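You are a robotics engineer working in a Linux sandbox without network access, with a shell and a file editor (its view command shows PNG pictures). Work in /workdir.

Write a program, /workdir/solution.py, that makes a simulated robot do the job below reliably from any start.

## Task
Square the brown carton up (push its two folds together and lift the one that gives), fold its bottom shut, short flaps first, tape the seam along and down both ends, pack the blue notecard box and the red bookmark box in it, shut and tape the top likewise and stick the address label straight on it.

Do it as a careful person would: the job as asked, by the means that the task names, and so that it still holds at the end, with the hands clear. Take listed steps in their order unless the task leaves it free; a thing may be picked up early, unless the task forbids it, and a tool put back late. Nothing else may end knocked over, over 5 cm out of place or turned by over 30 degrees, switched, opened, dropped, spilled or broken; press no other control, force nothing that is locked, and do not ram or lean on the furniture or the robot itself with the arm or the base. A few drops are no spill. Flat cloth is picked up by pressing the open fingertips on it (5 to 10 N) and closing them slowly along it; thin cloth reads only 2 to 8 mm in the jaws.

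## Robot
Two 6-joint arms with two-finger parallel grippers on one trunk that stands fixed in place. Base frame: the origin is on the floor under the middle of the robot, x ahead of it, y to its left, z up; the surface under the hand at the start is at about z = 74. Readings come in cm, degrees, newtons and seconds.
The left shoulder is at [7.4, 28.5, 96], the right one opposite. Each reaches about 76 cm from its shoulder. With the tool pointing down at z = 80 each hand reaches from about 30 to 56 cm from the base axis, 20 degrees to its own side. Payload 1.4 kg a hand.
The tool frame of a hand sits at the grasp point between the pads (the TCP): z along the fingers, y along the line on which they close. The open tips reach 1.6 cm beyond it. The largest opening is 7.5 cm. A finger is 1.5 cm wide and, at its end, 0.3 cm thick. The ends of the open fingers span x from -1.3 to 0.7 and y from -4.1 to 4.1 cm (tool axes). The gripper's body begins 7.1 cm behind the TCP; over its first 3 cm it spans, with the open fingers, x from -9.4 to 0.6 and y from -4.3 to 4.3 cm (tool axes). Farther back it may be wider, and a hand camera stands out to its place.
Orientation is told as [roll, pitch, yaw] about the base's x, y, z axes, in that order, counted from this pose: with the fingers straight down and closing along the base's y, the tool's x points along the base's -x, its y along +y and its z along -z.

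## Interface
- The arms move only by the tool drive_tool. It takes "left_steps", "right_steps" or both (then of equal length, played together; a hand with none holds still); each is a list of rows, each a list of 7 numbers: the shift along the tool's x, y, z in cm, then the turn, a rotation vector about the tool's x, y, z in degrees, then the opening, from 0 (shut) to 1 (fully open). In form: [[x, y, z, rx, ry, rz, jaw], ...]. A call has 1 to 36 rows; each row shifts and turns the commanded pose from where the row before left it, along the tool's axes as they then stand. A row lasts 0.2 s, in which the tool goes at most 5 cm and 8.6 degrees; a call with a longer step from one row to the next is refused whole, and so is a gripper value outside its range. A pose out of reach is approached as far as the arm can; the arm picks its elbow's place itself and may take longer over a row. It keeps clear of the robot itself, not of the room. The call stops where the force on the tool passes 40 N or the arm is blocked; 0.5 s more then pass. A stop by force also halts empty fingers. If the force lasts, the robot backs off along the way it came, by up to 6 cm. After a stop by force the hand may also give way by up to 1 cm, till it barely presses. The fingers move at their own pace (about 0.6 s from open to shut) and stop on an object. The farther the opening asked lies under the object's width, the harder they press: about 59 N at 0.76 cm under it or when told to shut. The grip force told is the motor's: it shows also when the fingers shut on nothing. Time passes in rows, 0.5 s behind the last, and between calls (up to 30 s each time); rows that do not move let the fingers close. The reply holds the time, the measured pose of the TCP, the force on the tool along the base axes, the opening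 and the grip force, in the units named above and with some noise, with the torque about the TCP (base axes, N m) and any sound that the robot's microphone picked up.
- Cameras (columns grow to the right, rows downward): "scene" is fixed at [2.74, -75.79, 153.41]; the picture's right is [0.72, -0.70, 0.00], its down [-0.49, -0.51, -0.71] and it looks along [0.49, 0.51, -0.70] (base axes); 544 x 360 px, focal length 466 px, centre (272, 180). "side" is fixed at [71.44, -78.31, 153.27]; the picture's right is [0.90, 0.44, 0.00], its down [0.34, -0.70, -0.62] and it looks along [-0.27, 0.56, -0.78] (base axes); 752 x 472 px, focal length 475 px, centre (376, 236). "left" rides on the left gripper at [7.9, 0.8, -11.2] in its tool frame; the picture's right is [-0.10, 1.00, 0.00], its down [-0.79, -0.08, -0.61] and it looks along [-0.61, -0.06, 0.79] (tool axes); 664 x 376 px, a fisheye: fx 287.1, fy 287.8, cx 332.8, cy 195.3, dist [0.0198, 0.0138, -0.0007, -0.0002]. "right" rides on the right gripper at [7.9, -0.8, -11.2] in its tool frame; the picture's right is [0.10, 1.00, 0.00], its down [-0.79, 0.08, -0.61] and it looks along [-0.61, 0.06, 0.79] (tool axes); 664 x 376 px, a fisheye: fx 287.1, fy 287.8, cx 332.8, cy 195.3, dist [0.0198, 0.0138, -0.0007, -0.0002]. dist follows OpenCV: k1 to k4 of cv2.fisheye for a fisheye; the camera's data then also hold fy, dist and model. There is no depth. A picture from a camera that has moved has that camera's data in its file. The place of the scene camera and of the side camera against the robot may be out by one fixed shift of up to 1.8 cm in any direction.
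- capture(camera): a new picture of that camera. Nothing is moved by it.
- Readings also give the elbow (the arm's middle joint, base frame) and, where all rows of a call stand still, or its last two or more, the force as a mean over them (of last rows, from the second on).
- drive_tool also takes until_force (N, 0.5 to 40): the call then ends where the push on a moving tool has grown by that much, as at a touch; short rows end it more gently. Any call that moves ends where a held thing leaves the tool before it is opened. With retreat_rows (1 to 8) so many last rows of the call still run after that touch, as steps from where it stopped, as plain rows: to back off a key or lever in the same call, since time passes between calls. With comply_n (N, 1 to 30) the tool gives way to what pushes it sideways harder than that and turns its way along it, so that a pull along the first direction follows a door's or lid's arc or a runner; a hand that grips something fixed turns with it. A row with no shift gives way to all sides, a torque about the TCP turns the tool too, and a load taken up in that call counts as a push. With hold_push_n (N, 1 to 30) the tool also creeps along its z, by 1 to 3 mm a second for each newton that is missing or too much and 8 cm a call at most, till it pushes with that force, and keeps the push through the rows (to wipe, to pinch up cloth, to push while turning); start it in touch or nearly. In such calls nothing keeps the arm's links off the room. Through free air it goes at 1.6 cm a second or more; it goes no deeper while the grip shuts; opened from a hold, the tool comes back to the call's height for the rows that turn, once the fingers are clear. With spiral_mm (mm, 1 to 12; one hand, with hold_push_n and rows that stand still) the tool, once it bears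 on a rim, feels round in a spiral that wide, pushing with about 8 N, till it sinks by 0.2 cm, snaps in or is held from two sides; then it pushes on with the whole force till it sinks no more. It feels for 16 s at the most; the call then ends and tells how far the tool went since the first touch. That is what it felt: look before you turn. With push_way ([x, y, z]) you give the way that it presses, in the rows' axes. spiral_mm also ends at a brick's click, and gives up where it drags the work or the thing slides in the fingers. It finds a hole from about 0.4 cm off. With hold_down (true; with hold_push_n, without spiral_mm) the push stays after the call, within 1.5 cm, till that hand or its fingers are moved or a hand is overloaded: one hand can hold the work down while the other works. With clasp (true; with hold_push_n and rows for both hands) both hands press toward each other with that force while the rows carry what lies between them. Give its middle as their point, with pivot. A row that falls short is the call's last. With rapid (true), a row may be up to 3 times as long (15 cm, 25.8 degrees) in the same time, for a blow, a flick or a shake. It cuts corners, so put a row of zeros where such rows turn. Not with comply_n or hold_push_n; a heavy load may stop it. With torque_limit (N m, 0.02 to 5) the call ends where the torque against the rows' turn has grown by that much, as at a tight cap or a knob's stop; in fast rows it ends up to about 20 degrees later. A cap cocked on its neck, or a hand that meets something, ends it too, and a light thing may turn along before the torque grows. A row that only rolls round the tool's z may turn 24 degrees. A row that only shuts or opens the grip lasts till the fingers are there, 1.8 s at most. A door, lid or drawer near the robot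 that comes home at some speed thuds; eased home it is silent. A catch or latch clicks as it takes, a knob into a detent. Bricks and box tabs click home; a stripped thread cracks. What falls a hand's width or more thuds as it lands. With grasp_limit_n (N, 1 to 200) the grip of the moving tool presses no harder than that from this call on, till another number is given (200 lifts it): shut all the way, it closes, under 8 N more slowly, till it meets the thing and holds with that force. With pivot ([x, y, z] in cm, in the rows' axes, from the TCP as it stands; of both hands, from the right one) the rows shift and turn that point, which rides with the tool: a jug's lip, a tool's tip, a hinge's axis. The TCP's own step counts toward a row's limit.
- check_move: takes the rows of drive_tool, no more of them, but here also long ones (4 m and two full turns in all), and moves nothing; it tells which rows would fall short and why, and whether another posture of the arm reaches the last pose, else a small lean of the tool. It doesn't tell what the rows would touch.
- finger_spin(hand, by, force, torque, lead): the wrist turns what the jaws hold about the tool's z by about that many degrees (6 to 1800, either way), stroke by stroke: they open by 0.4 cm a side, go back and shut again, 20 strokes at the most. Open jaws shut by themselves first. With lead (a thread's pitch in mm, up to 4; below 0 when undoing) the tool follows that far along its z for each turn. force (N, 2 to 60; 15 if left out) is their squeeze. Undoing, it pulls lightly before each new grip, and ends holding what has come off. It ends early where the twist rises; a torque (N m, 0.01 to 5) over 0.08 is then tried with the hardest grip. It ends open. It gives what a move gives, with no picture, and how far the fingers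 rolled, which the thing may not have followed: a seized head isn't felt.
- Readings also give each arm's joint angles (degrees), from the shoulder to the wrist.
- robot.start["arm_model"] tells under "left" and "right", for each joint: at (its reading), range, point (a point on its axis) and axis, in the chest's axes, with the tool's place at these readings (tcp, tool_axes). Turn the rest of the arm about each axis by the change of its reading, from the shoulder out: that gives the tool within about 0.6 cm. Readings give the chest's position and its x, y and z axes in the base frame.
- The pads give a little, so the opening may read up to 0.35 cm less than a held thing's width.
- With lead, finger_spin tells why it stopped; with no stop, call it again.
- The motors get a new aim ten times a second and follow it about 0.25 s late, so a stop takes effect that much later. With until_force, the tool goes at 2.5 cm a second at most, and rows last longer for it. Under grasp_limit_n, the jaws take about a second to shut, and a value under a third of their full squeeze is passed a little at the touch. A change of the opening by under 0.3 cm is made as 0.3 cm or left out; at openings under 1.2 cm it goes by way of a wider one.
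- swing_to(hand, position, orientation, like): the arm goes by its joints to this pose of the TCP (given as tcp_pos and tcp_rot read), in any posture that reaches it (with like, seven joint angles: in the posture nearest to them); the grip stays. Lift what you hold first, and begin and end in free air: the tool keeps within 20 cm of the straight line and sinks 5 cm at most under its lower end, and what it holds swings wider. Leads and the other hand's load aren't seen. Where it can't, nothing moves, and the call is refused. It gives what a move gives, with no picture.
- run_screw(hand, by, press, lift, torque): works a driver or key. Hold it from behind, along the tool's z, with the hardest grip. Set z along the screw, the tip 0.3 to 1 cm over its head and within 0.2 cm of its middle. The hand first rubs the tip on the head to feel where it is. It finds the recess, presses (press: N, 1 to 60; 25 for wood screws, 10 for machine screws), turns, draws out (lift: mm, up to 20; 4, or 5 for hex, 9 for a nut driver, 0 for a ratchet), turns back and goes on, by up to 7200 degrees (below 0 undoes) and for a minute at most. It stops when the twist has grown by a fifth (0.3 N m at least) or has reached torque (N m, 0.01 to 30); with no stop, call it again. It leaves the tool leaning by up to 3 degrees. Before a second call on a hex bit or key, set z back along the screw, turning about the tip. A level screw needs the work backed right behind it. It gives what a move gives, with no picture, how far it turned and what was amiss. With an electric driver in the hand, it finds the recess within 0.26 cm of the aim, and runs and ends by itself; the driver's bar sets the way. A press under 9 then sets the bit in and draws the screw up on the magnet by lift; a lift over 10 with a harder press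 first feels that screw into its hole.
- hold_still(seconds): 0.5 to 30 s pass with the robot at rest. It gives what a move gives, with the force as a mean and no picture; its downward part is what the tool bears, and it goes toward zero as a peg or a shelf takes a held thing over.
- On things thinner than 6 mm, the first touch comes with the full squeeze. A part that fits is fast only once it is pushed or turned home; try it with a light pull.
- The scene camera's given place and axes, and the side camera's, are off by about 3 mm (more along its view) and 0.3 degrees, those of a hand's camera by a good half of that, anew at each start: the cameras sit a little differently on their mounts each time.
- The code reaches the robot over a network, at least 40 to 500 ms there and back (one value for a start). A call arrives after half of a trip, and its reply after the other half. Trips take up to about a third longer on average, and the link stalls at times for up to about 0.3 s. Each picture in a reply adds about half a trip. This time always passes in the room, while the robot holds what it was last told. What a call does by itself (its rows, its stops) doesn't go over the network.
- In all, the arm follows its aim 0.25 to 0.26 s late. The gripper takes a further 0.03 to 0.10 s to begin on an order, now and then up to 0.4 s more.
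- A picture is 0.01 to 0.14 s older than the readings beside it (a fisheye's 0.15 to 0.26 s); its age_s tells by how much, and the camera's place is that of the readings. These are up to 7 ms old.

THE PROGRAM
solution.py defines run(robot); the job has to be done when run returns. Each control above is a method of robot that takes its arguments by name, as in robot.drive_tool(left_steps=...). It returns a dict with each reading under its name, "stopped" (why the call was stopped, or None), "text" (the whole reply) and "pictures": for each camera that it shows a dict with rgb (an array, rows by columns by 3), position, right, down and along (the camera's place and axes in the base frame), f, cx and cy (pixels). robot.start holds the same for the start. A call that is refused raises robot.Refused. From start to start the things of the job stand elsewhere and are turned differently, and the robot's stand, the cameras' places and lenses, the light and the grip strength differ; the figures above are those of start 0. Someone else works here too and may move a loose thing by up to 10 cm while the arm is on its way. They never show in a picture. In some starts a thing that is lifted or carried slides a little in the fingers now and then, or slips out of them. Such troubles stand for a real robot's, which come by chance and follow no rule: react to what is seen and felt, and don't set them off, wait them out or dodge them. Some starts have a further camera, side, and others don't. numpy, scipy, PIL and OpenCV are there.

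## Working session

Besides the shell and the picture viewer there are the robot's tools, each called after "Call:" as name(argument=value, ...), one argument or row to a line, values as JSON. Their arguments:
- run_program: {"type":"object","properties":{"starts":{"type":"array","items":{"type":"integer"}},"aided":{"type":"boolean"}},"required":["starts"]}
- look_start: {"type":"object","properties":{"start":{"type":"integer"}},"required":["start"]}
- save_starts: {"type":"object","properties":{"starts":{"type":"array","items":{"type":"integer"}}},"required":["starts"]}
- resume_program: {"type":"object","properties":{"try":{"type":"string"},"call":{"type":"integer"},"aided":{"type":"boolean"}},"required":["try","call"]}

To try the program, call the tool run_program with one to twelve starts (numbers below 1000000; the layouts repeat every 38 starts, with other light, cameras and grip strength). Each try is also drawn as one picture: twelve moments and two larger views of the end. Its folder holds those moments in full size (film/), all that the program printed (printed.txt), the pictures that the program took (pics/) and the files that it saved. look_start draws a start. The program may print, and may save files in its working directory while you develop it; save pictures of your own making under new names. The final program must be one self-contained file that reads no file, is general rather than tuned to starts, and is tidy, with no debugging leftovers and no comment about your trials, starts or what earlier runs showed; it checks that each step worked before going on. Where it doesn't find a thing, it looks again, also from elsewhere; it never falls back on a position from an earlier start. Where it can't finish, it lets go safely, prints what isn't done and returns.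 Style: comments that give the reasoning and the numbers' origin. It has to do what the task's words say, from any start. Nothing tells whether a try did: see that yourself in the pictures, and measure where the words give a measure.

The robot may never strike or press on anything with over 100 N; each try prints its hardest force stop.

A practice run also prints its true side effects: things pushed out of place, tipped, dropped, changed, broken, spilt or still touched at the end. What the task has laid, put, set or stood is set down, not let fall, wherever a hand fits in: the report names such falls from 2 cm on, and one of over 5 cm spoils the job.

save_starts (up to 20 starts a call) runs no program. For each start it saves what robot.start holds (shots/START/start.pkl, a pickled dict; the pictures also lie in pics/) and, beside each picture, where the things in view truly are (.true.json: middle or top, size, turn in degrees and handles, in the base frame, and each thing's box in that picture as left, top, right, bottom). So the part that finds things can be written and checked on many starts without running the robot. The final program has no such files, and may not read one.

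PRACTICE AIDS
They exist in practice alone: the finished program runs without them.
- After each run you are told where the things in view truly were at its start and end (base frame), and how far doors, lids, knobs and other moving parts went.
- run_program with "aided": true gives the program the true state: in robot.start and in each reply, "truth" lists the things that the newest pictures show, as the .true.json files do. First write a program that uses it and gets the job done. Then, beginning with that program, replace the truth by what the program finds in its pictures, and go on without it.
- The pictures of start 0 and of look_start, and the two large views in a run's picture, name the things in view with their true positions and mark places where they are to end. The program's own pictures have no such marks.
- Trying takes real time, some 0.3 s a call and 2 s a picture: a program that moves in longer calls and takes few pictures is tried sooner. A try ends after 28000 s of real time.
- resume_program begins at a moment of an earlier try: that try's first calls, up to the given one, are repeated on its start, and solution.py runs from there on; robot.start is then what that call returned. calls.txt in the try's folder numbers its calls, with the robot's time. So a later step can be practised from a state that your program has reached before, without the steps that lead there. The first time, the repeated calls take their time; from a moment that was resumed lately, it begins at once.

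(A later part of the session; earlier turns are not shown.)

View /workdir/v/a.png

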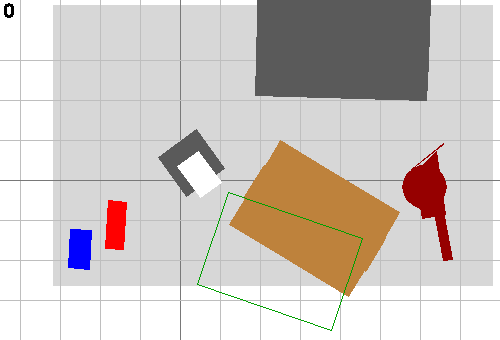

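```bash
cd /workdir && wc -l src/*.py && cat src/10_arm.py
```

```text
   108 src/00_head.py
   408 src/10_arm.py
   205 src/20_eyes.py
   284 src/30_shapes.py
   359 src/40_room.py
   291 src/50_carry.py
   254 src/60_square.py
   255 src/65_flaps.py
   177 src/70_tape.py
   104 src/75_turn.py
    79 src/77_pack.py
   160 src/80_label.py
   172 src/90_job.py
  2856 total
# ---------------------------------------------------------------- the arms

# Lengths and limits as robot.start["arm_model"] gives them. The joints are counted alike for
# both arms: heading, shoulder, elbow, wrist pitch, wrist yaw (0 = straight), roll.
UPPER_ARM, FOREARM, ELBOW_SET, WRIST_LINK = 26.4, 25.23, 13.76, 7.42
TCP_FROM_WRIST = vec(4.46, 0, 16.6)
LOWEST = vec(-140, -88, 15, -88, -88, -118)
HIGHEST = vec(140, 118, 175, 88, 88, 118)
# N cm per degree: how far the joints trail their command under a load.
STIFFNESS = vec(140, 140, 140, 18, 18, 18)
# Beyond that, gears and links give by this share more, which the readings do not show.
UNREAD_GIVE = 0.046
TIP = vec(0, 0, 1.6)
OPENING = 7.5
# The beam that carries the arms, and the mast on it.
TRUNK = (Box(vec(0, 0, 84), np.eye(3), vec(15, 45, 5)), Box(vec(-6, 0, 130), np.eye(3), vec(4, 4, 45)))


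@dataclass
class Mount:
    """Where an arm's shoulder stands, how it leans, and by how much each joint's reading is off."""
    place: np.ndarray
    turn: np.ndarray = field(default_factory=lambda: np.eye(3))
    offsets: np.ndarray = field(default_factory=lambda: np.zeros(6))


# What the robot believes of itself; its readings and commands are in these terms.
BELIEVED = {"left": Mount(vec(6, 30, 96)), "right": Mount(vec(6, -30, 96))}


def joints_for(mount, place, turn):
    """The joint angles for one pose of the TCP or a whole array of them."""
    x, y, height = ((place - turn @ TCP_FROM_WRIST - mount.place) @ mount.turn).T
    swing, turn = np.arctan2(y, x), mount.turn.T @ turn
    # The tool's axes by their parts outwards from the shoulder, sideways and up.
    out = turn[..., 0, :].T * np.cos(swing) + turn[..., 1, :].T * np.sin(swing)
    side = turn[..., 1, :].T * np.cos(swing) - turn[..., 0, :].T * np.sin(swing)
    up = turn[..., 2, :].T
    pitch, yaw = np.arctan2(out[2], -up[2]), np.arcsin(np.clip(side[2], -1, 1))
    back = -out * np.cos(pitch) - up * np.sin(pitch)
    reach, height = np.hypot(x, y) - 2 - WRIST_LINK * np.sin(pitch), height + WRIST_LINK * np.cos(pitch)
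    span = (reach ** 2 + height ** 2 - UPPER_ARM ** 2 - FOREARM ** 2) / (2 * UPPER_ARM * FOREARM)
    bend = np.arccos(np.clip(span, -1, 1))
    lean = np.arctan2(reach, height) - np.arctan2(FOREARM * np.sin(bend), UPPER_ARM + FOREARM * np.cos(bend))
    q = np.degrees([swing, lean, bend, np.pi - pitch - lean - bend, yaw, np.arctan2(-back[1], back[0])])
    return q.T + vec(0, 0, ELBOW_SET, -ELBOW_SET, 0, 0) - mount.offsets


def slack(q):
    """Degrees left to the nearest joint limit; below 0 the pose is out of reach."""
    return np.minimum(q - LOWEST, HIGHEST - q).min(axis=-1)


class Posture:
    """Where the links are, for one set of joint angles or a whole array of them."""

    def __init__(self, mount, q):
        a = np.moveaxis(q + mount.offsets, -1, 0)[..., None]
        ahead, left, up = mount.turn.T
        out = ahead * cos(a[0]) + left * sin(a[0])
        side = cross(up, out)

        def in_plane(from_up):
            return out * sin(from_up) + up * cos(from_up)

        self.root = mount.place
        self.shoulder = mount.place + 2 * out
        self.elbow = self.shoulder + UPPER_ARM * in_plane(a[1])
        self.forearm_root = self.elbow + 6 * in_plane(a[1] + a[2] - 90)
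        self.knuckle = self.elbow + FOREARM * in_plane(a[1] + a[2] - ELBOW_SET)
        link = in_plane(a[1] + a[2] + a[3])
        self.front = in_plane(a[1] + a[2] + a[3] - 90)
        self.wrist = self.knuckle + WRIST_LINK * link
        z = link * cos(a[4]) + side * sin(a[4])
        x = -self.front * cos(a[5]) - cross(z, self.front) * sin(a[5])
        self.turn = np.stack([x, cross(z, x), z], axis=-1)
        self.place = self.wrist + self.turn @ TCP_FROM_WRIST
        self.joint_axes = (up, side, side, side, self.front, z)

    def torques(self, force, point):
        pivots = (self.root, self.shoulder, self.elbow, self.knuckle, self.wrist, self.wrist)
        return vec([axis @ cross(point - pivot, force) for axis, pivot in zip(self.joint_axes, pivots)])

    def sag(self):
        """How far the arm's own weight turns each joint without its reading showing it."""
        weights = ((13, (self.shoulder + self.elbow) / 2, 2), (12, (self.elbow + self.knuckle) / 2, 3),
                   (4, self.wrist, 4), (10, self.wrist + self.turn @ vec(1, 0, 5), 6))
        torque = sum(self.torques(-weight * Z, point) * (np.arange(6) < joints)
                     for weight, point, joints in weights)
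        return UNREAD_GIVE * torque / STIFFNESS

    def balls(self, in_hand):
        """Centres and radii of balls that fill the arm; in_hand lists those of the tool."""
        links = [(self.shoulder + (self.elbow - self.shoulder) * k, 4.5) for k in (0.3, 0.55, 0.8, 1)]
        links += [(self.forearm_root + (self.knuckle - self.forearm_root) * k, 3.8)
                  for k in np.linspace(0, 1, 6)]
        links += [(self.wrist + 6 * self.front, 4.3), (self.knuckle + 4 * self.front, 3)]
        held = self.place[..., None, :] + in_hand[:, :3] @ np.swapaxes(self.turn, -1, -2)
        centres = np.concatenate([np.stack([c for c, _ in links], axis=-2), held], axis=-2)
        return centres, np.r_[[r for _, r in links], in_hand[:, 3]]


@lru_cache
def hand_balls(jaw):
    """The gripper as balls (x, y, z, radius in the tool frame): wedge fingers, body, camera."""
    gap = jaw * OPENING / 2
    balls = [(-4.46, 0, z, 3.2) for z in (-11, -14, -17)]
    balls += [(2, 0, -12.5, 1), (4.5, 0, -12.5, 1), (8.3, 0, -12.6, 2.1)]
    balls += [(x, y, -8.6, 1.9) for x in (-7.9, -4.4, -0.9) for y in (-2.8, 2.8)]
    balls += [(x, y, -7.7, 0.8) for x in (-8.8, -6.1, -2.7, 0) for y in (-3.7, 3.7)]
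    for s in (-1, 1):
        balls += [(-0.2, s * (gap + 0.15), 0.9, 0.7), (-0.6, s * (gap + 0.3), -0.8, 1.1)]
        balls += [(x, s * (0.8 * gap + 0.5), -3, 1.3) for x in (-0.6, -2.6)]
        balls += [(x, s * (0.6 * gap + 0.9), -5.6, 1.5) for x in (-0.8, -4.4)]
    return vec(balls)


# So many of an arm's balls come before those of the fingers.
ABOVE_FINGERS = 32


def gaps_to(balls, boxes):
    """The gap to each part of the trunk and to each box."""
    centres, radii = balls
    # The first two balls, next to the shoulder, always lie close to the trunk.
    gaps = [(box.distance(centres[..., 2:, :]) - radii[2:]).min(axis=-1) for box in TRUNK]
    return vec(gaps + [(box.distance(centres) - radii).min(axis=-1) for box in boxes])


def gap_between(first, second):
    apart = np.linalg.norm(first[0][..., None, :] - second[0][..., None, :, :], axis=-1)
    return (apart - first[1][:, None] - second[1]).min(axis=(-1, -2))


def other_than(hand):
    return HANDS[hand == "left"]


@dataclass
class Aim:
    """A pose for the TCP, the jaws' opening, and a force to exert through a point in the tool's frame."""
    place: np.ndarray
    turn: np.ndarray
    jaw: float = None
    force: np.ndarray = field(default_factory=lambda: np.zeros(3))
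    contact: np.ndarray = field(default_factory=TIP.copy)

    def shifted(self, by):
        return replace(self, place=self.place + by)

    def backed(self, by):
        return Aim(self.place - by * self.turn[:, 2], self.turn, self.jaw)

    def lifted(self, by):
        """Open fingers leave a thing upwards, unless one of them is under it."""
        return self.shifted(by * Z) if abs(self.turn[2, 1]) < 0.4 else self.backed(by)

    def towards(self, other, k):
        return Aim(self.place + k * (other.place - self.place),
                   self.turn @ turned(k * turn_of(self.turn.T @ other.turn)),
                   other.jaw, self.force + k * (other.force - self.force), other.contact)

    @property
    def tip(self):
        return self.place + self.turn @ TIP


def tips_at(point, turn, jaw=None, force=(0, 0, 0)):
    return Aim(point - turn @ TIP, turn, jaw, vec(force))


@dataclass
class Load:
    """What a hand carries, in its tool frame."""
    weight: float = 0.0
    centre: np.ndarray = field(default_factory=lambda: np.zeros(3))
    balls: np.ndarray = field(default_factory=lambda: np.zeros((0, 4)))


class Arms:
    """Moves the arms to absolute poses, allowing for their softness and keeping clear of things."""

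    def __init__(self, robot):
        self.robot = robot
        self.reply = robot.start
        self.mount = dict(BELIEVED)
        self.load = {hand: Load() for hand in HANDS}
        self.command = {hand: self.reading(hand) for hand in HANDS}
        self.aim = {hand: self.measured(hand) for hand in HANDS}
        self.random = np.random.default_rng(0)
        self.heard = ""
        # Hands whose command is known only roughly, as the robot has cut their rows short.
        self.adrift = set()

    def reading(self, hand):
        turn = Rotation.from_euler("xyz", self.reply[hand + "_tcp_rot"], degrees=True).as_matrix()
        return Aim(vec(self.reply[hand + "_tcp_pos"]), turn @ DOWN, min(1.0, self.width(hand) / OPENING))

    def bent_joints(self, hand, reading):
        """The joint angles behind a reading, with what they give unseen under weight and load."""
        q, commanded = (joints_for(BELIEVED[hand], a.place, a.turn) for a in (reading, self.command[hand]))
        return q + Posture(BELIEVED[hand], q).sag() + UNREAD_GIVE * (q - commanded)

    def measured(self, hand):
        """Where the tool truly is."""
        reading = self.reading(hand)
        posture = Posture(self.mount[hand], self.bent_joints(hand, reading))
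        return Aim(posture.place, posture.turn, reading.jaw)

    def short_of(self, hand, aim):
        """In free air the soft arm comes to rest within 1.5 cm of its aim."""
        return np.linalg.norm(self.measured(hand).place - aim.place)

    def width(self, hand):
        return max(0.0, self.reply[hand + "_grip_width"])

    def joints(self, hand, aim=None):
        """The joint angles for an aim, the present one if none is given, or for a list of them."""
        aim = aim or self.aim[hand]
        if isinstance(aim, list):
            aim = Aim(vec([one.place for one in aim]), vec([one.turn for one in aim]))
        return joints_for(self.mount[hand], aim.place, aim.turn)

    def command_for(self, hand, aim, load=None):
        """The joints are springs: to exert a force, command them that far beyond the pose."""
        q = self.joints(hand, aim)
        # A joint that stops a few degrees short does less harm than a move that is given up halfway.
        if slack(q) < -7:
            raise Failed(f"the {hand} hand cannot reach {aim.place.round()}")
        posture, load = Posture(self.mount[hand], q), load or self.load[hand]
        torque = posture.torques(aim.force, aim.place + aim.turn @ aim.contact)
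        torque += posture.torques(load.weight * Z, aim.place + aim.turn @ load.centre)
        q = q - posture.sag() + (1 + UNREAD_GIVE) * torque / STIFFNESS
        posture = Posture(BELIEVED[hand], np.clip(q, LOWEST + 1.5, HIGHEST - 1.5))
        return Aim(posture.place, posture.turn, aim.jaw)

    def move(self, step=2.0, turn=6.0, options=None, **ways):
        """Run through lists of aims, one list a hand, together; False if the robot stopped early."""
        ways = {hand: way if isinstance(way, list) else [way] for hand, way in ways.items()}
        rows = {hand: [] for hand in ways}
        last = {hand: (self.aim[hand], self.command[hand]) for hand in ways}
        for aims in zip(*ways.values()):
            new, count = {}, 1
            for hand, aim in zip(ways, aims):
                aim = replace(aim, jaw=last[hand][0].jaw) if aim.jaw is None else aim
                new[hand] = (aim, self.command_for(hand, aim))
                before, after = last[hand][1], new[hand][1]
                count = max(count, np.linalg.norm(after.place - before.place) / step,
                            np.linalg.norm(turn_of(before.turn.T @ after.turn)) / turn)
            count = int(np.ceil(count - 1e-6))
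            for hand in ways:
                rows[hand] += [tuple(a.towards(b, k / count) for a, b in zip(last[hand], new[hand]))
                               for k in range(1, count + 1)]
            last = new
        for first in range(0, len(rows[hand]), 36):
            pressing = {other: aim for other, aim in self.aim.items() if other not in ways and aim.force.any()}
            if self.send({hand: r[first:first + 36] for hand, r in rows.items()}, options or {}):
                continue
            stop = self.reply["stopped"] or ""
            if "left the tool" not in stop:
                return False
            if any(self.load[hand].weight for hand in ways if hand in stop or len(ways) == 1):
                raise Slipped(stop)
            # The robot also says so when card that lay between open fingers moves away.
            row = re.search(r"row (\d+)", stop)
            done = min(first + (int(row[1]) if row else 36), len(rows[hand]) - 1)
            ways = {hand: [aim for aim, _ in r[done:]] for hand, r in rows.items()}
            return self.move(step, turn, options, **ways, **{h: [aim] * len(ways[hand]) for h, aim in pressing.items()})
        return True

    def send(self, rows, options):
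        steps = {}
        for hand, pairs in rows.items():
            steps[hand + "_steps"] = []
            for aim, command in pairs:
                before = self.command[hand]
                row = [*((command.place - before.place) @ before.turn),
                       *turn_of(before.turn.T @ command.turn), command.jaw]
                steps[hand + "_steps"].append([float(v) for v in row])
                self.aim[hand], self.command[hand] = aim, command
        self.reply = self.robot.drive_tool(**steps, **options)
        self.heard += str(self.reply.get("heard") or "")
        self.adrift |= {hand for hand in rows if any(key.startswith(hand + " hand out of reach") for key in self.reply)}
        if self.reply["stopped"]:
            # After a stop the robot counts its rows from where the tools stand.
            self.adrift = set(HANDS)
            for hand in HANDS:
                self.command[hand] = replace(self.reading(hand), jaw=self.aim[hand].jaw)
                self.aim[hand] = replace(self.measured(hand), jaw=self.aim[hand].jaw)
        return not self.reply["stopped"]

    def anchor(self, hand):
        """Rows are relative, so an error in the command would stay. In free air, give it absolutely."""
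        command = self.command[hand]
        angles = Rotation.from_matrix(command.turn @ DOWN).as_euler("xyz", degrees=True)
        with suppress(self.robot.Refused):
            self.reply = self.robot.swing_to(hand=hand, position=command.place.tolist(), orientation=angles.tolist(),
                                             like=self.reply[hand + "_joint angles"])
            self.adrift.discard(hand)

    def grip(self, hand, jaw, **options):
        """Open or shut the jaws and return what they then hold."""
        self.move(options=options, **{hand: replace(self.aim[hand], jaw=jaw)})
        return self.width(hand)

    def balls(self, hand, q, jaw=None, load=None):
        in_hand = hand_balls(self.aim[hand].jaw if jaw is None else jaw)
        return Posture(self.mount[hand], q).balls(np.r_[in_hand, (load or self.load[hand]).balls])

    def commanded_balls(self, hand, way, load=None):
        """The arm along a way as the robot sees it when it keeps its arms apart: at its commands."""
        commands = [self.command_for(hand, aim, load) for aim in way]
        q = joints_for(BELIEVED[hand], vec([one.place for one in commands]), vec([one.turn for one in commands]))
        return Posture(BELIEVED[hand], q).balls(hand_balls(0))

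    def gaps(self, hand, q, boxes, jaw=None):
        """The gaps between that arm, at joint angles q, and the trunk, the boxes and its twin."""
        balls, other = self.balls(hand, q, jaw), other_than(hand)
        return np.r_[gaps_to(balls, boxes), [gap_between(balls, self.balls(other, self.joints(other)))]]

    def clearance(self, hand, q, boxes, jaw=None):
        return self.gaps(hand, q, boxes, jaw).min(axis=0)

    def ease(self, boxes, touched=(), loads=None, **ways):
        """The room in cm that the ways would leave; 4 degrees of a joint or 0.5 cm of reach count as 1.

        The fingers and their load may meet the touched boxes, and the hand come 2 cm closer to them.
        """
        room, balls = np.inf, []
        for hand, way in ways.items():
            way = way if isinstance(way, list) else [way]
            q = self.joints(hand, way)
            unreached = (UPPER_ARM + FOREARM) * (1 - cos((q[:, 2].min() - ELBOW_SET) / 2))
            room = min(room, slack(q).min() / 4, 2 * unreached)
            if room < 0:
                return room - 5
            centres, radii = self.balls(hand, q, max(aim.jaw or 0 for aim in way), (loads or {}).get(hand))
            balls.append((centres, radii))
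            room = min(room, gaps_to(balls[-1], boxes).min(),
                       gaps_to((centres[:, :ABOVE_FINGERS], radii[:ABOVE_FINGERS] - 2), touched).min())
        return min(room, gap_between(*balls).min()) if len(balls) == 2 else room

    def route(self, hand, goal, boxes, jaw, margin):
        """Joint-space corners of a short way to the goal that keeps the margin, or None."""
        start = self.joints(hand)
        lever = vec(1, 1, 0.8, 0.5, 0.45, 0.3)
        ends = [(q, self.gaps(hand, q, boxes, jaw)[:, None] - 0.3) for q in (start, goal)]

        def length(a, b):
            return np.linalg.norm((a - b) * lever, axis=-1)

        def free(a, b):
            q = np.linspace(a, b, int(length(a, b) / 2.5) + 2)
            # Close to its ends the way may pass each thing as closely as they do.
            need = np.min([gaps + 0.12 * length(q, end) for end, gaps in ends], axis=0)
            return (self.gaps(hand, q, boxes, jaw) >= np.minimum(need, margin)).all()

        if free(start, goal):
            return [start, goal]
        for spread in (15, 8, 30, 45):
            mix = self.random.uniform(-0.1, 1.1, (400, 1))
            if spread < 10:
                # Out of a narrow place the way often leads by a point close to it.
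                mix = mix.round()
            via = start + mix * (goal - start) + self.random.normal(0, spread, (400, 6))
            via = via[slack(via) > 6]
            via = via[self.clearance(hand, via, boxes, jaw) > margin]
            via = via[np.argsort(length(via, start) + length(via, goal))][:70]
            near, far = [], []
            for q in via:
                from_start, to_goal = free(start, q), free(q, goal)
                if from_start and to_goal:
                    return [start, q, goal]
                near += [q] * bool(from_start)
                far += [q] * bool(to_goal)
            pairs = sorted(((a, b) for a in near for b in far),
                           key=lambda p: length(start, p[0]) + length(*p) + length(p[1], goal))
            for a, b in pairs[:80]:
                if free(a, b):
                    return [start, a, b, goal]
        return None

    def travel(self, hand, aim, boxes):
        """Go through free air to the aim."""
        goal = self.joints(hand, aim)
        if slack(goal) < 0:
            raise Failed(f"the {hand} hand cannot reach {aim.place.round()}")
        jaw = self.aim[hand].jaw if aim.jaw is None else aim.jaw
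        widest = max(jaw, self.aim[hand].jaw)
        for _ in range(3):
            # The tool cuts corners and trails its command by up to 2 cm in a quick move.
            corners = self.route(hand, goal, boxes, widest, 3) or self.route(hand, goal, boxes, widest, 1)
            if corners is None:
                continue
            q = np.concatenate([np.linspace(a, b, 2 * int(np.abs(a - b).max() / 4) + 3)[1:]
                                for a, b in zip(corners, corners[1:])])
            # A row for every 4 degrees of a joint, and close to things for every 2.
            kept = (np.arange(len(q)) % 2 == 1) | (self.clearance(hand, q, boxes, widest) < 4.5)
            posture = Posture(self.mount[hand], q[kept])
            if self.move(step=4.5, turn=8.4, **{hand: [Aim(p, t, jaw) for p, t in zip(posture.place, posture.turn)]}):
                if hand in self.adrift or self.short_of(hand, aim) > 1.5:
                    self.anchor(hand)
                if self.short_of(hand, aim) < 3.5:
                    return
                break
        raise Failed(f"the {hand} hand finds no free way to {aim.place.round()}")
```

```bash
cd /workdir && cat src/40_room.py
```

```text
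# ---------------------------------------------------------------- the workplace

def table_top(views):
    """The table as a box: only at its height do all pictures show the same mottling."""
    patterns, bare = vec([mottling(view) for view in views]).swapaxes(0, 1)
    squares = (patterns ** 2).sum(axis=0)
    shared, whole = (cv2.blur(a, (7, 7)) for a in (patterns.sum(axis=0) ** 2 - squares,
                                                   squares * (bare.sum(axis=0) - 1)))
    alike = shared > 0.6 * whole + 1e-4
    rows, columns = (np.flatnonzero(alike.sum(axis=k) > 12 * PER_CM) for k in (1, 0))
    low, high = PLAN[rows[0], columns[0]] - 10 * Z, PLAN[rows[-1], columns[-1]]
    return Box((low + high) / 2, np.eye(3), (high - low) / 2)


def leaflet_at(foot):
    """The sheet rises 26.5 cm over 19.3 cm; the wedge under it is taken to be full."""
    turn = turned(Z * wrap(foot.yaw, 180)) @ turned(Y * -54)
    sheet = brick("leaflet", None, (33, 43, 12))
    return replace(sheet, place=foot.place + turn @ vec(15.5, 0, -6), turn=turn)


def feeder_under(label):
    """The label sticks out of its feeder towards the robot."""
    yaw = wrap(label.yaw + 90, 180)
    return FEEDER.slid((*(label.place + 3.5 * level(yaw))[:2], yaw))


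def alike(first, second, cm, degrees):
    return (np.linalg.norm(first.place - second.place) < cm
            and np.linalg.norm(turn_of(first.turn @ second.turn.T)) < degrees)


def facing_as(thing, other):
    """The thing, turned end for end if it then lies more like the other."""
    return thing.slid((0, 0, 180 * (abs(wrap(thing.yaw - other.yaw)) > 90)))


def laid(thing, x, y, yaw):
    return thing.slid((x - thing.place[0], y - thing.place[1], yaw - thing.yaw))


# Places and ways are rated by the room that they leave. The balls and boxes that stand for the
# arms and things are a little larger than those, so anything above this will do.
NO_ROOM = -1


def least(rooms, floor=NO_ROOM):
    """A rating gives one room or yields several; those after the first below the floor are spared."""
    room = np.inf
    for one in [rooms] if np.isscalar(rooms) else rooms:
        room = min(room, one)
        if room <= floor:
            break
    return room


def roomiest(candidates, rate, ample=2.0):
    """The first candidate that leaves ample room, or else the one that leaves the most, and that room."""
    best, most = None, -np.inf
    for candidate in candidates:
        room = least(rate(candidate), max(most, NO_ROOM))
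        if room > most:
            best, most = candidate, room
        if room >= ample:
            break
    return best, most


def choose(what, candidates, rate, ample=2.0):
    best, room = roomiest(candidates, rate, ample)
    check(room > NO_ROOM, f"there is no room to {what}")
    return best


def best_place(thing, spots, rate, ample=2.0):
    """The thing at the nearest spot (x, y, yaw) with ample room, or else near the roomiest; and that room."""
    spots = sorted(map(vec, spots), key=lambda s: np.linalg.norm(wrap(s - (*thing.place[:2], thing.yaw)) * (1, 1, 0.25)))
    nudges = np.r_[np.zeros((1, 3)), np.diag((1, 1, 3)), -np.diag((1, 1, 3))]
    for _ in range(5):
        spot, room = roomiest(spots, lambda spot: rate(laid(thing, *spot)), ample)
        spots = spot + nudges
    return laid(thing, *spot), room


def choose_place(what, thing, spots, rate):
    place, room = best_place(thing, spots, rate)
    check(room > NO_ROOM, f"there is no room to {what}")
    return place


def check(condition, complaint):
    if not condition:
        raise Failed(complaint)


def apart(first, second):
    """The gap between two boxes along the axis that parts them best; below 0 they overlap."""
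    ways = np.c_[first.axes, second.axes].T
    reach = sum(np.abs(ways @ box.axes) @ box.half for box in (first, second))
    return (np.abs(ways @ (first.centre - second.centre)) - reach).max()


# Out of the other arm's way, with the hand high beside the trunk.
REST = vec(-50, -20, 125, 75, 0, 0)
# In the tool's frame: the middle of the part of the picture that the fingers leave free.
GAZE = unit((-0.25, 0, 0.97))


class Work:
    """The robot with all that it has found out about the table and the things on it."""

    def __init__(self, robot):
        self.robot = robot
        self.arms = Arms(robot)
        self.eyes = Eyes(robot, self.arms)
        self.table = None
        self.things = {}
        # Each thing's place when first taken; for each laden hand, the thing as it lay and the grip.
        self.homes, self.carried = {}, {}

    @property
    def carton(self):
        return self.things["carton"]

    @property
    def edge(self):
        return self.table.centre[0] - self.table.half[0]

    def note(self, thing):
        self.things[thing.name] = thing
        return thing

    def unload(self, hand):
        self.carried.pop(hand, None)
        self.arms.load[hand] = Load()

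    def supposing(self, thing):
        """The same workplace with the thing elsewhere, to plan ahead in."""
        supposed = copy(self)
        supposed.things = {**self.things, thing.name: thing}
        return supposed

    def boxes(self, *without):
        """What the arms keep clear of. A wall may stand behind the table and at its right end."""
        if self.table is None:
            # Until it has been seen: anything up to 9 cm tall on the table, 32 cm out of reach.
            return [on_table((60, 0), 0, (84, 240, 9)), on_table((85, 0), 0, (36, 240, 32))]
        walls = [Box(self.table.centre + way * (self.table.half + 22), np.eye(3), 200 - 180 * np.abs(way))
                 for way in (X, -Y)]
        things = [thing.box() for name, thing in self.things.items() if name not in without]
        return walls + things + [self.table] * ("table" not in without)

    def ease(self, *touched, loads=None, without=(), **ways):
        """The room that the ways leave; the fingers may meet the table and the things given."""
        boxes = self.boxes("table", *without, *(thing.name for thing in touched))
        return self.arms.ease(boxes, [self.table, *(thing.box() for thing in touched)], loads, **ways)

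    def gap_round(self, thing, *without):
        """The gap that the thing would keep from the others."""
        box = thing.box()
        return min(apart(box, other) for other in self.boxes("table", thing.name, *without))

    def passage(self, poses):
        """The room that a thing keeps on its way. A tight place at the start is no reason to stay there."""
        return min(map(self.gap_round, poses[1:])) + 1.5 + max(0, 1 - self.gap_round(poses[0]))

    def over_table(self, points):
        """How far the points lie inside the table's outline."""
        return (self.table.half - np.abs(vec(points) - self.table.centre))[..., :2].min()

    def travel(self, *without, **aims):
        """Bring the hands to their aims, one after the other, clearing the way where needed."""
        def gap(hand):
            return self.arms.clearance(hand, self.arms.joints(hand, aims[hand]), [], aims[hand].jaw)

        for hand in sorted(aims, key=gap, reverse=True):
            other = other_than(hand)
            arrived = other in aims and np.allclose(self.arms.aim[other].place, aims[other].place, atol=0.1)
            if gap(hand) < 4 and not arrived and not self.arms.aim[other].force.any():
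                self.rest(other)
            self.go(hand, aims[hand], *without)

    def go(self, hand, aim, *without):
        boxes, carton = self.boxes(*without), self.things.get("carton")
        if carton and carton.name not in without and carton.upper.max() > 80:
            # A way that starts among half-folded flaps may pass through them, but not through the walls.
            boxes.append(replace(carton, upper=SHUT).box())
        self.arms.travel(hand, aim, boxes)

    def rest(self, *hands):
        for hand in hands:
            posture = Posture(self.arms.mount[hand], REST * MIRROR[hand])
            self.go(hand, Aim(posture.place, posture.turn))

    def picture(self, *cameras):
        # A hand's picture is up to 0.26 s old, so the arms have to be at rest before it.
        self.arms.reply = self.robot.hold_still(seconds=0.5)
        return [self.eyes.take(camera) for camera in cameras]

    def outlooks(self, hand, point, distance, tilts):
        """Poses from which the hand's camera sees the point, those near the present one first."""
        camera, aims = self.eyes.seat[hand][0], []
        for towards, tilt, roll in product(range(-90, 91, 15), tilts, (0, -50, 50)):
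            turn = pointing(towards + (-30 if hand == "left" else 30), tilt, roll) @ axes(GAZE, X).T
            aims.append(Aim(point - turn @ (distance * GAZE + camera), turn))
        now = self.arms.joints(hand)
        return sorted(aims, key=lambda aim: np.linalg.norm(self.arms.joints(hand, aim) - now))

    def look_at(self, hand, point, distance, tilts=(20, 40), facing=Z):
        """Take a picture from where the hand's camera has a free view of a point on a face."""
        other = other_than(hand)
        twin, radii = self.arms.balls(other, self.arms.joints(other))

        def rate(aim):
            line = np.linspace(aim.place + aim.turn @ self.eyes.seat[hand][0], point, 8)[:6]
            free = (np.linalg.norm(line[:, None] - twin, axis=-1) - radii).min() - 3
            return min(free, self.arms.ease(self.boxes(), **{hand: aim, other: self.arms.aim[other]}))

        aims = [aim for aim in self.outlooks(hand, point, distance, tilts) if aim.turn @ GAZE @ facing < -0.4]
        aim, room = roomiest(aims, rate, ample=4)
        if room < 1:
            # The other cameras have to do.
            self.rest(hand)
            return []
        self.travel(**{hand: aim})
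        return self.picture(hand)

    def sights(self, thing, views, radius=None):
        """The best few sights of the thing, where it is thought to be."""
        box = thing.box()
        # The label is seen against its feeder or the carton; all else may hide a thing or pass for it.
        behind = (FEEDER.name, "carton") if thing.name == LABEL.name else ()
        others = [other for name, other in self.things.items() if name not in (thing.name, *behind)]
        sights = [Sight(view, box.centre, radius or np.linalg.norm(box.half) + 3, thing.material, self.table, others)
                  for view in views if (box.centre - view.place) @ view.turn[:, 2] > 0]
        parts = thing.parts()
        return sorted(sights, key=lambda s: -s.weight * np.abs(s.votes * s.cover(parts)).sum())[:5]

    def fit(self, thing, views, shape=None, spread=(1, 1, 5), share=0.15):
        """The thing as the pictures show it, or None if it is not about where it was thought."""
        thing = best_fit(self.sights(thing, views), shape or thing.slid, vec(spread))
        return thing if self.match(thing, views, share) > 0.4 else None

    def match(self, thing, views, share=0.15):
        """How well the pictures agree with the thing, provided that they show that share of it."""
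        match, seen = agreement(self.sights(thing, views), thing.parts())
        return match if seen > share else 0

    def spot(self, thing, views):
        """Roughly where on the whole table the thing is."""
        others = [other for name, other in self.things.items() if name not in (thing.name, FEEDER.name)]
        return search_plan(views, thing, self.table, others)

    def search(self, thing, views):
        return self.fit(self.spot(thing, views), views)

    def fallen_gun(self, views):
        """A gun that has been dropped may lie on either face, stand on its edge or lean on something."""
        flats = [self.spot(replace(GUN, turn=turned(X * over)), views) for over in (0, 180)]
        roll = self.spot(ANY_ROLL, views).place
        sights = [sight for place in (roll, flats[1].place) for sight in self.sights(replace(GUN, place=place), views, 24)]
        guns = (replace(GUN, place=roll - turn @ ROLL, turn=turn) for turn in Rotation.random(1500, 0).as_matrix())
        guns = sorted((gun for gun in guns if gun.parts()[1][:, 2].min() > TABLE - 2), key=partial(score, sights))[-4:]
        # Lying on a face is by far the likeliest, so it wins unless another posture is clearly better.
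        fits = [(best_fit(sights, gun.slid, vec(1.5, 1.5, 6)), 1.08) for gun in flats]
        fits += [(best_fit(sights, gun.tumbled, vec(1.5, 1.5, 1.5, 12, 12, 12)), 1) for gun in guns]
        gun = max(fits, key=lambda fit: score(sights, fit[0]) * fit[1])[0]
        return gun if self.match(gun, views) > 0.5 else None

    def sweep(self, postures=SURVEY):
        """Pictures of the whole table from both hands and the fixed cameras."""
        views = []
        for hand in HANDS:
            self.rest(other_than(hand))
            for q in postures * MIRROR[hand]:
                if self.table is None or self.arms.clearance(hand, q, self.boxes()) > 3:
                    posture = Posture(self.arms.mount[hand], q)
                    self.go(hand, Aim(posture.place, posture.turn, 0))
                    views += self.picture(hand)
        self.rest(hand)
        return views + self.picture(*self.eyes.fixed)

    def inspect(self, corner=2, flaps=(), otherwise=()):
        """Look at the carton and fit its place and turn, and within those spreads its corner and upper flaps.

        If it is not about where it was thought, it is looked for all over, also in the other postures.
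        """
        views = [view for hand in HANDS for view in self.look_at(hand, self.carton.box().centre, 38)]
        views += self.picture(*self.eyes.fixed)

        def fitted(carton, spread):
            return best_fit(self.sights(carton, views), carton.bent, vec(spread, spread, 4, corner, *flaps))

        def likeliest(cartons):
            # Scores can be compared only within the same sights.
            return max(cartons, key=partial(score, [sight for one in cartons for sight in self.sights(one, views, 26)]))

        postures = (self.carton, *otherwise)
        best = likeliest([fitted(posture, 1.5) for posture in postures])
        if self.match(best, views) < 0.9:
            # Its two ends look alike, so it is taken to have turned by the smaller angle.
            spotted = (facing_as(self.spot(posture, views), posture) for posture in postures)
            best = likeliest([best, *(fitted(rough, 2.5) for rough in spotted)])
        check(self.match(best, views) > 0.7, "the carton is not as it should be")
        return self.note(best)

    def find(self, thing, views):
        """The thing where it now is: near its known place, else anywhere in these or new pictures."""
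        found = self.fit(thing, views)
        if not found or self.match(found, views) < 0.75:
            if thing.name == GUN.name:
                return self.find_gun(views)
            found = max(filter(None, (found, self.search(thing, views))), default=None,
                        key=lambda one: self.match(one, views))
        found = found or self.search(thing, self.sweep())
        check(found, f"the {thing.name} is not to be seen")
        # End for end a plain box is the same.
        return self.note(facing_as(found, thing))

    def find_gun(self, views):
        """A few pictures do for a gun that is as expected or plainly lies flat; else it takes a look from all round."""
        gun, known = self.fallen_gun(views), self.things[GUN.name]
        if not (gun and (alike(gun, known, 1.5, 8) or gun.turn[2, 2] > 0.999 and self.match(gun, views) > 0.75)):
            self.note(gun or known)
            gun = self.fallen_gun(views + self.sweep())
        check(gun, "the tape gun is not to be seen")
        return self.note(gun)

    def look_for(self, hand, name):
        """Find a thing that has been dropped."""
        self.rest(hand)
        views = self.picture(*self.eyes.fixed) + self.look_at(hand, self.things[name].place, 45)
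        return self.find_gun(views) if name == GUN.name else self.find(self.things[name], views)


def survey(work):
    """Calibrate the arms and cameras, and find the table and all things on it."""
    views = work.sweep()
    matches, error = calibrate(work.eyes, views)
    # A good fit has over a thousand matches that agree to about 0.03 of a pixel's angle times 100.
    check(matches > 300 and error < 0.1, "the arms could not be calibrated on the table's pattern")
    for hand in HANDS:
        work.arms.aim[hand] = work.arms.measured(hand)
    work.table = table_top(views)
    work.things = {}
    foot = work.search(LEAFLET_FOOT, views)
    if foot:
        work.note(leaflet_at(foot))
    for thing in (GUN, *GOODS, LABEL, lying_carton((0, 0), 0, FLAT)):
        found = work.search(thing, views) or work.search(thing, work.sweep())
        check(found, f"the {thing.name} is not to be seen")
        work.note(found)
    work.note(feeder_under(work.things[LABEL.name]))
    # End for end the flat carton has the same outline but for the slits between its flaps.
    sights = work.sights(work.carton, views)
    work.note(max((best_fit(sights, work.carton.slid((0, 0, turn)).slid, vec(0.5, 0.5, 2)) for turn in (0, 180)),
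                  key=partial(score, sights)))
```

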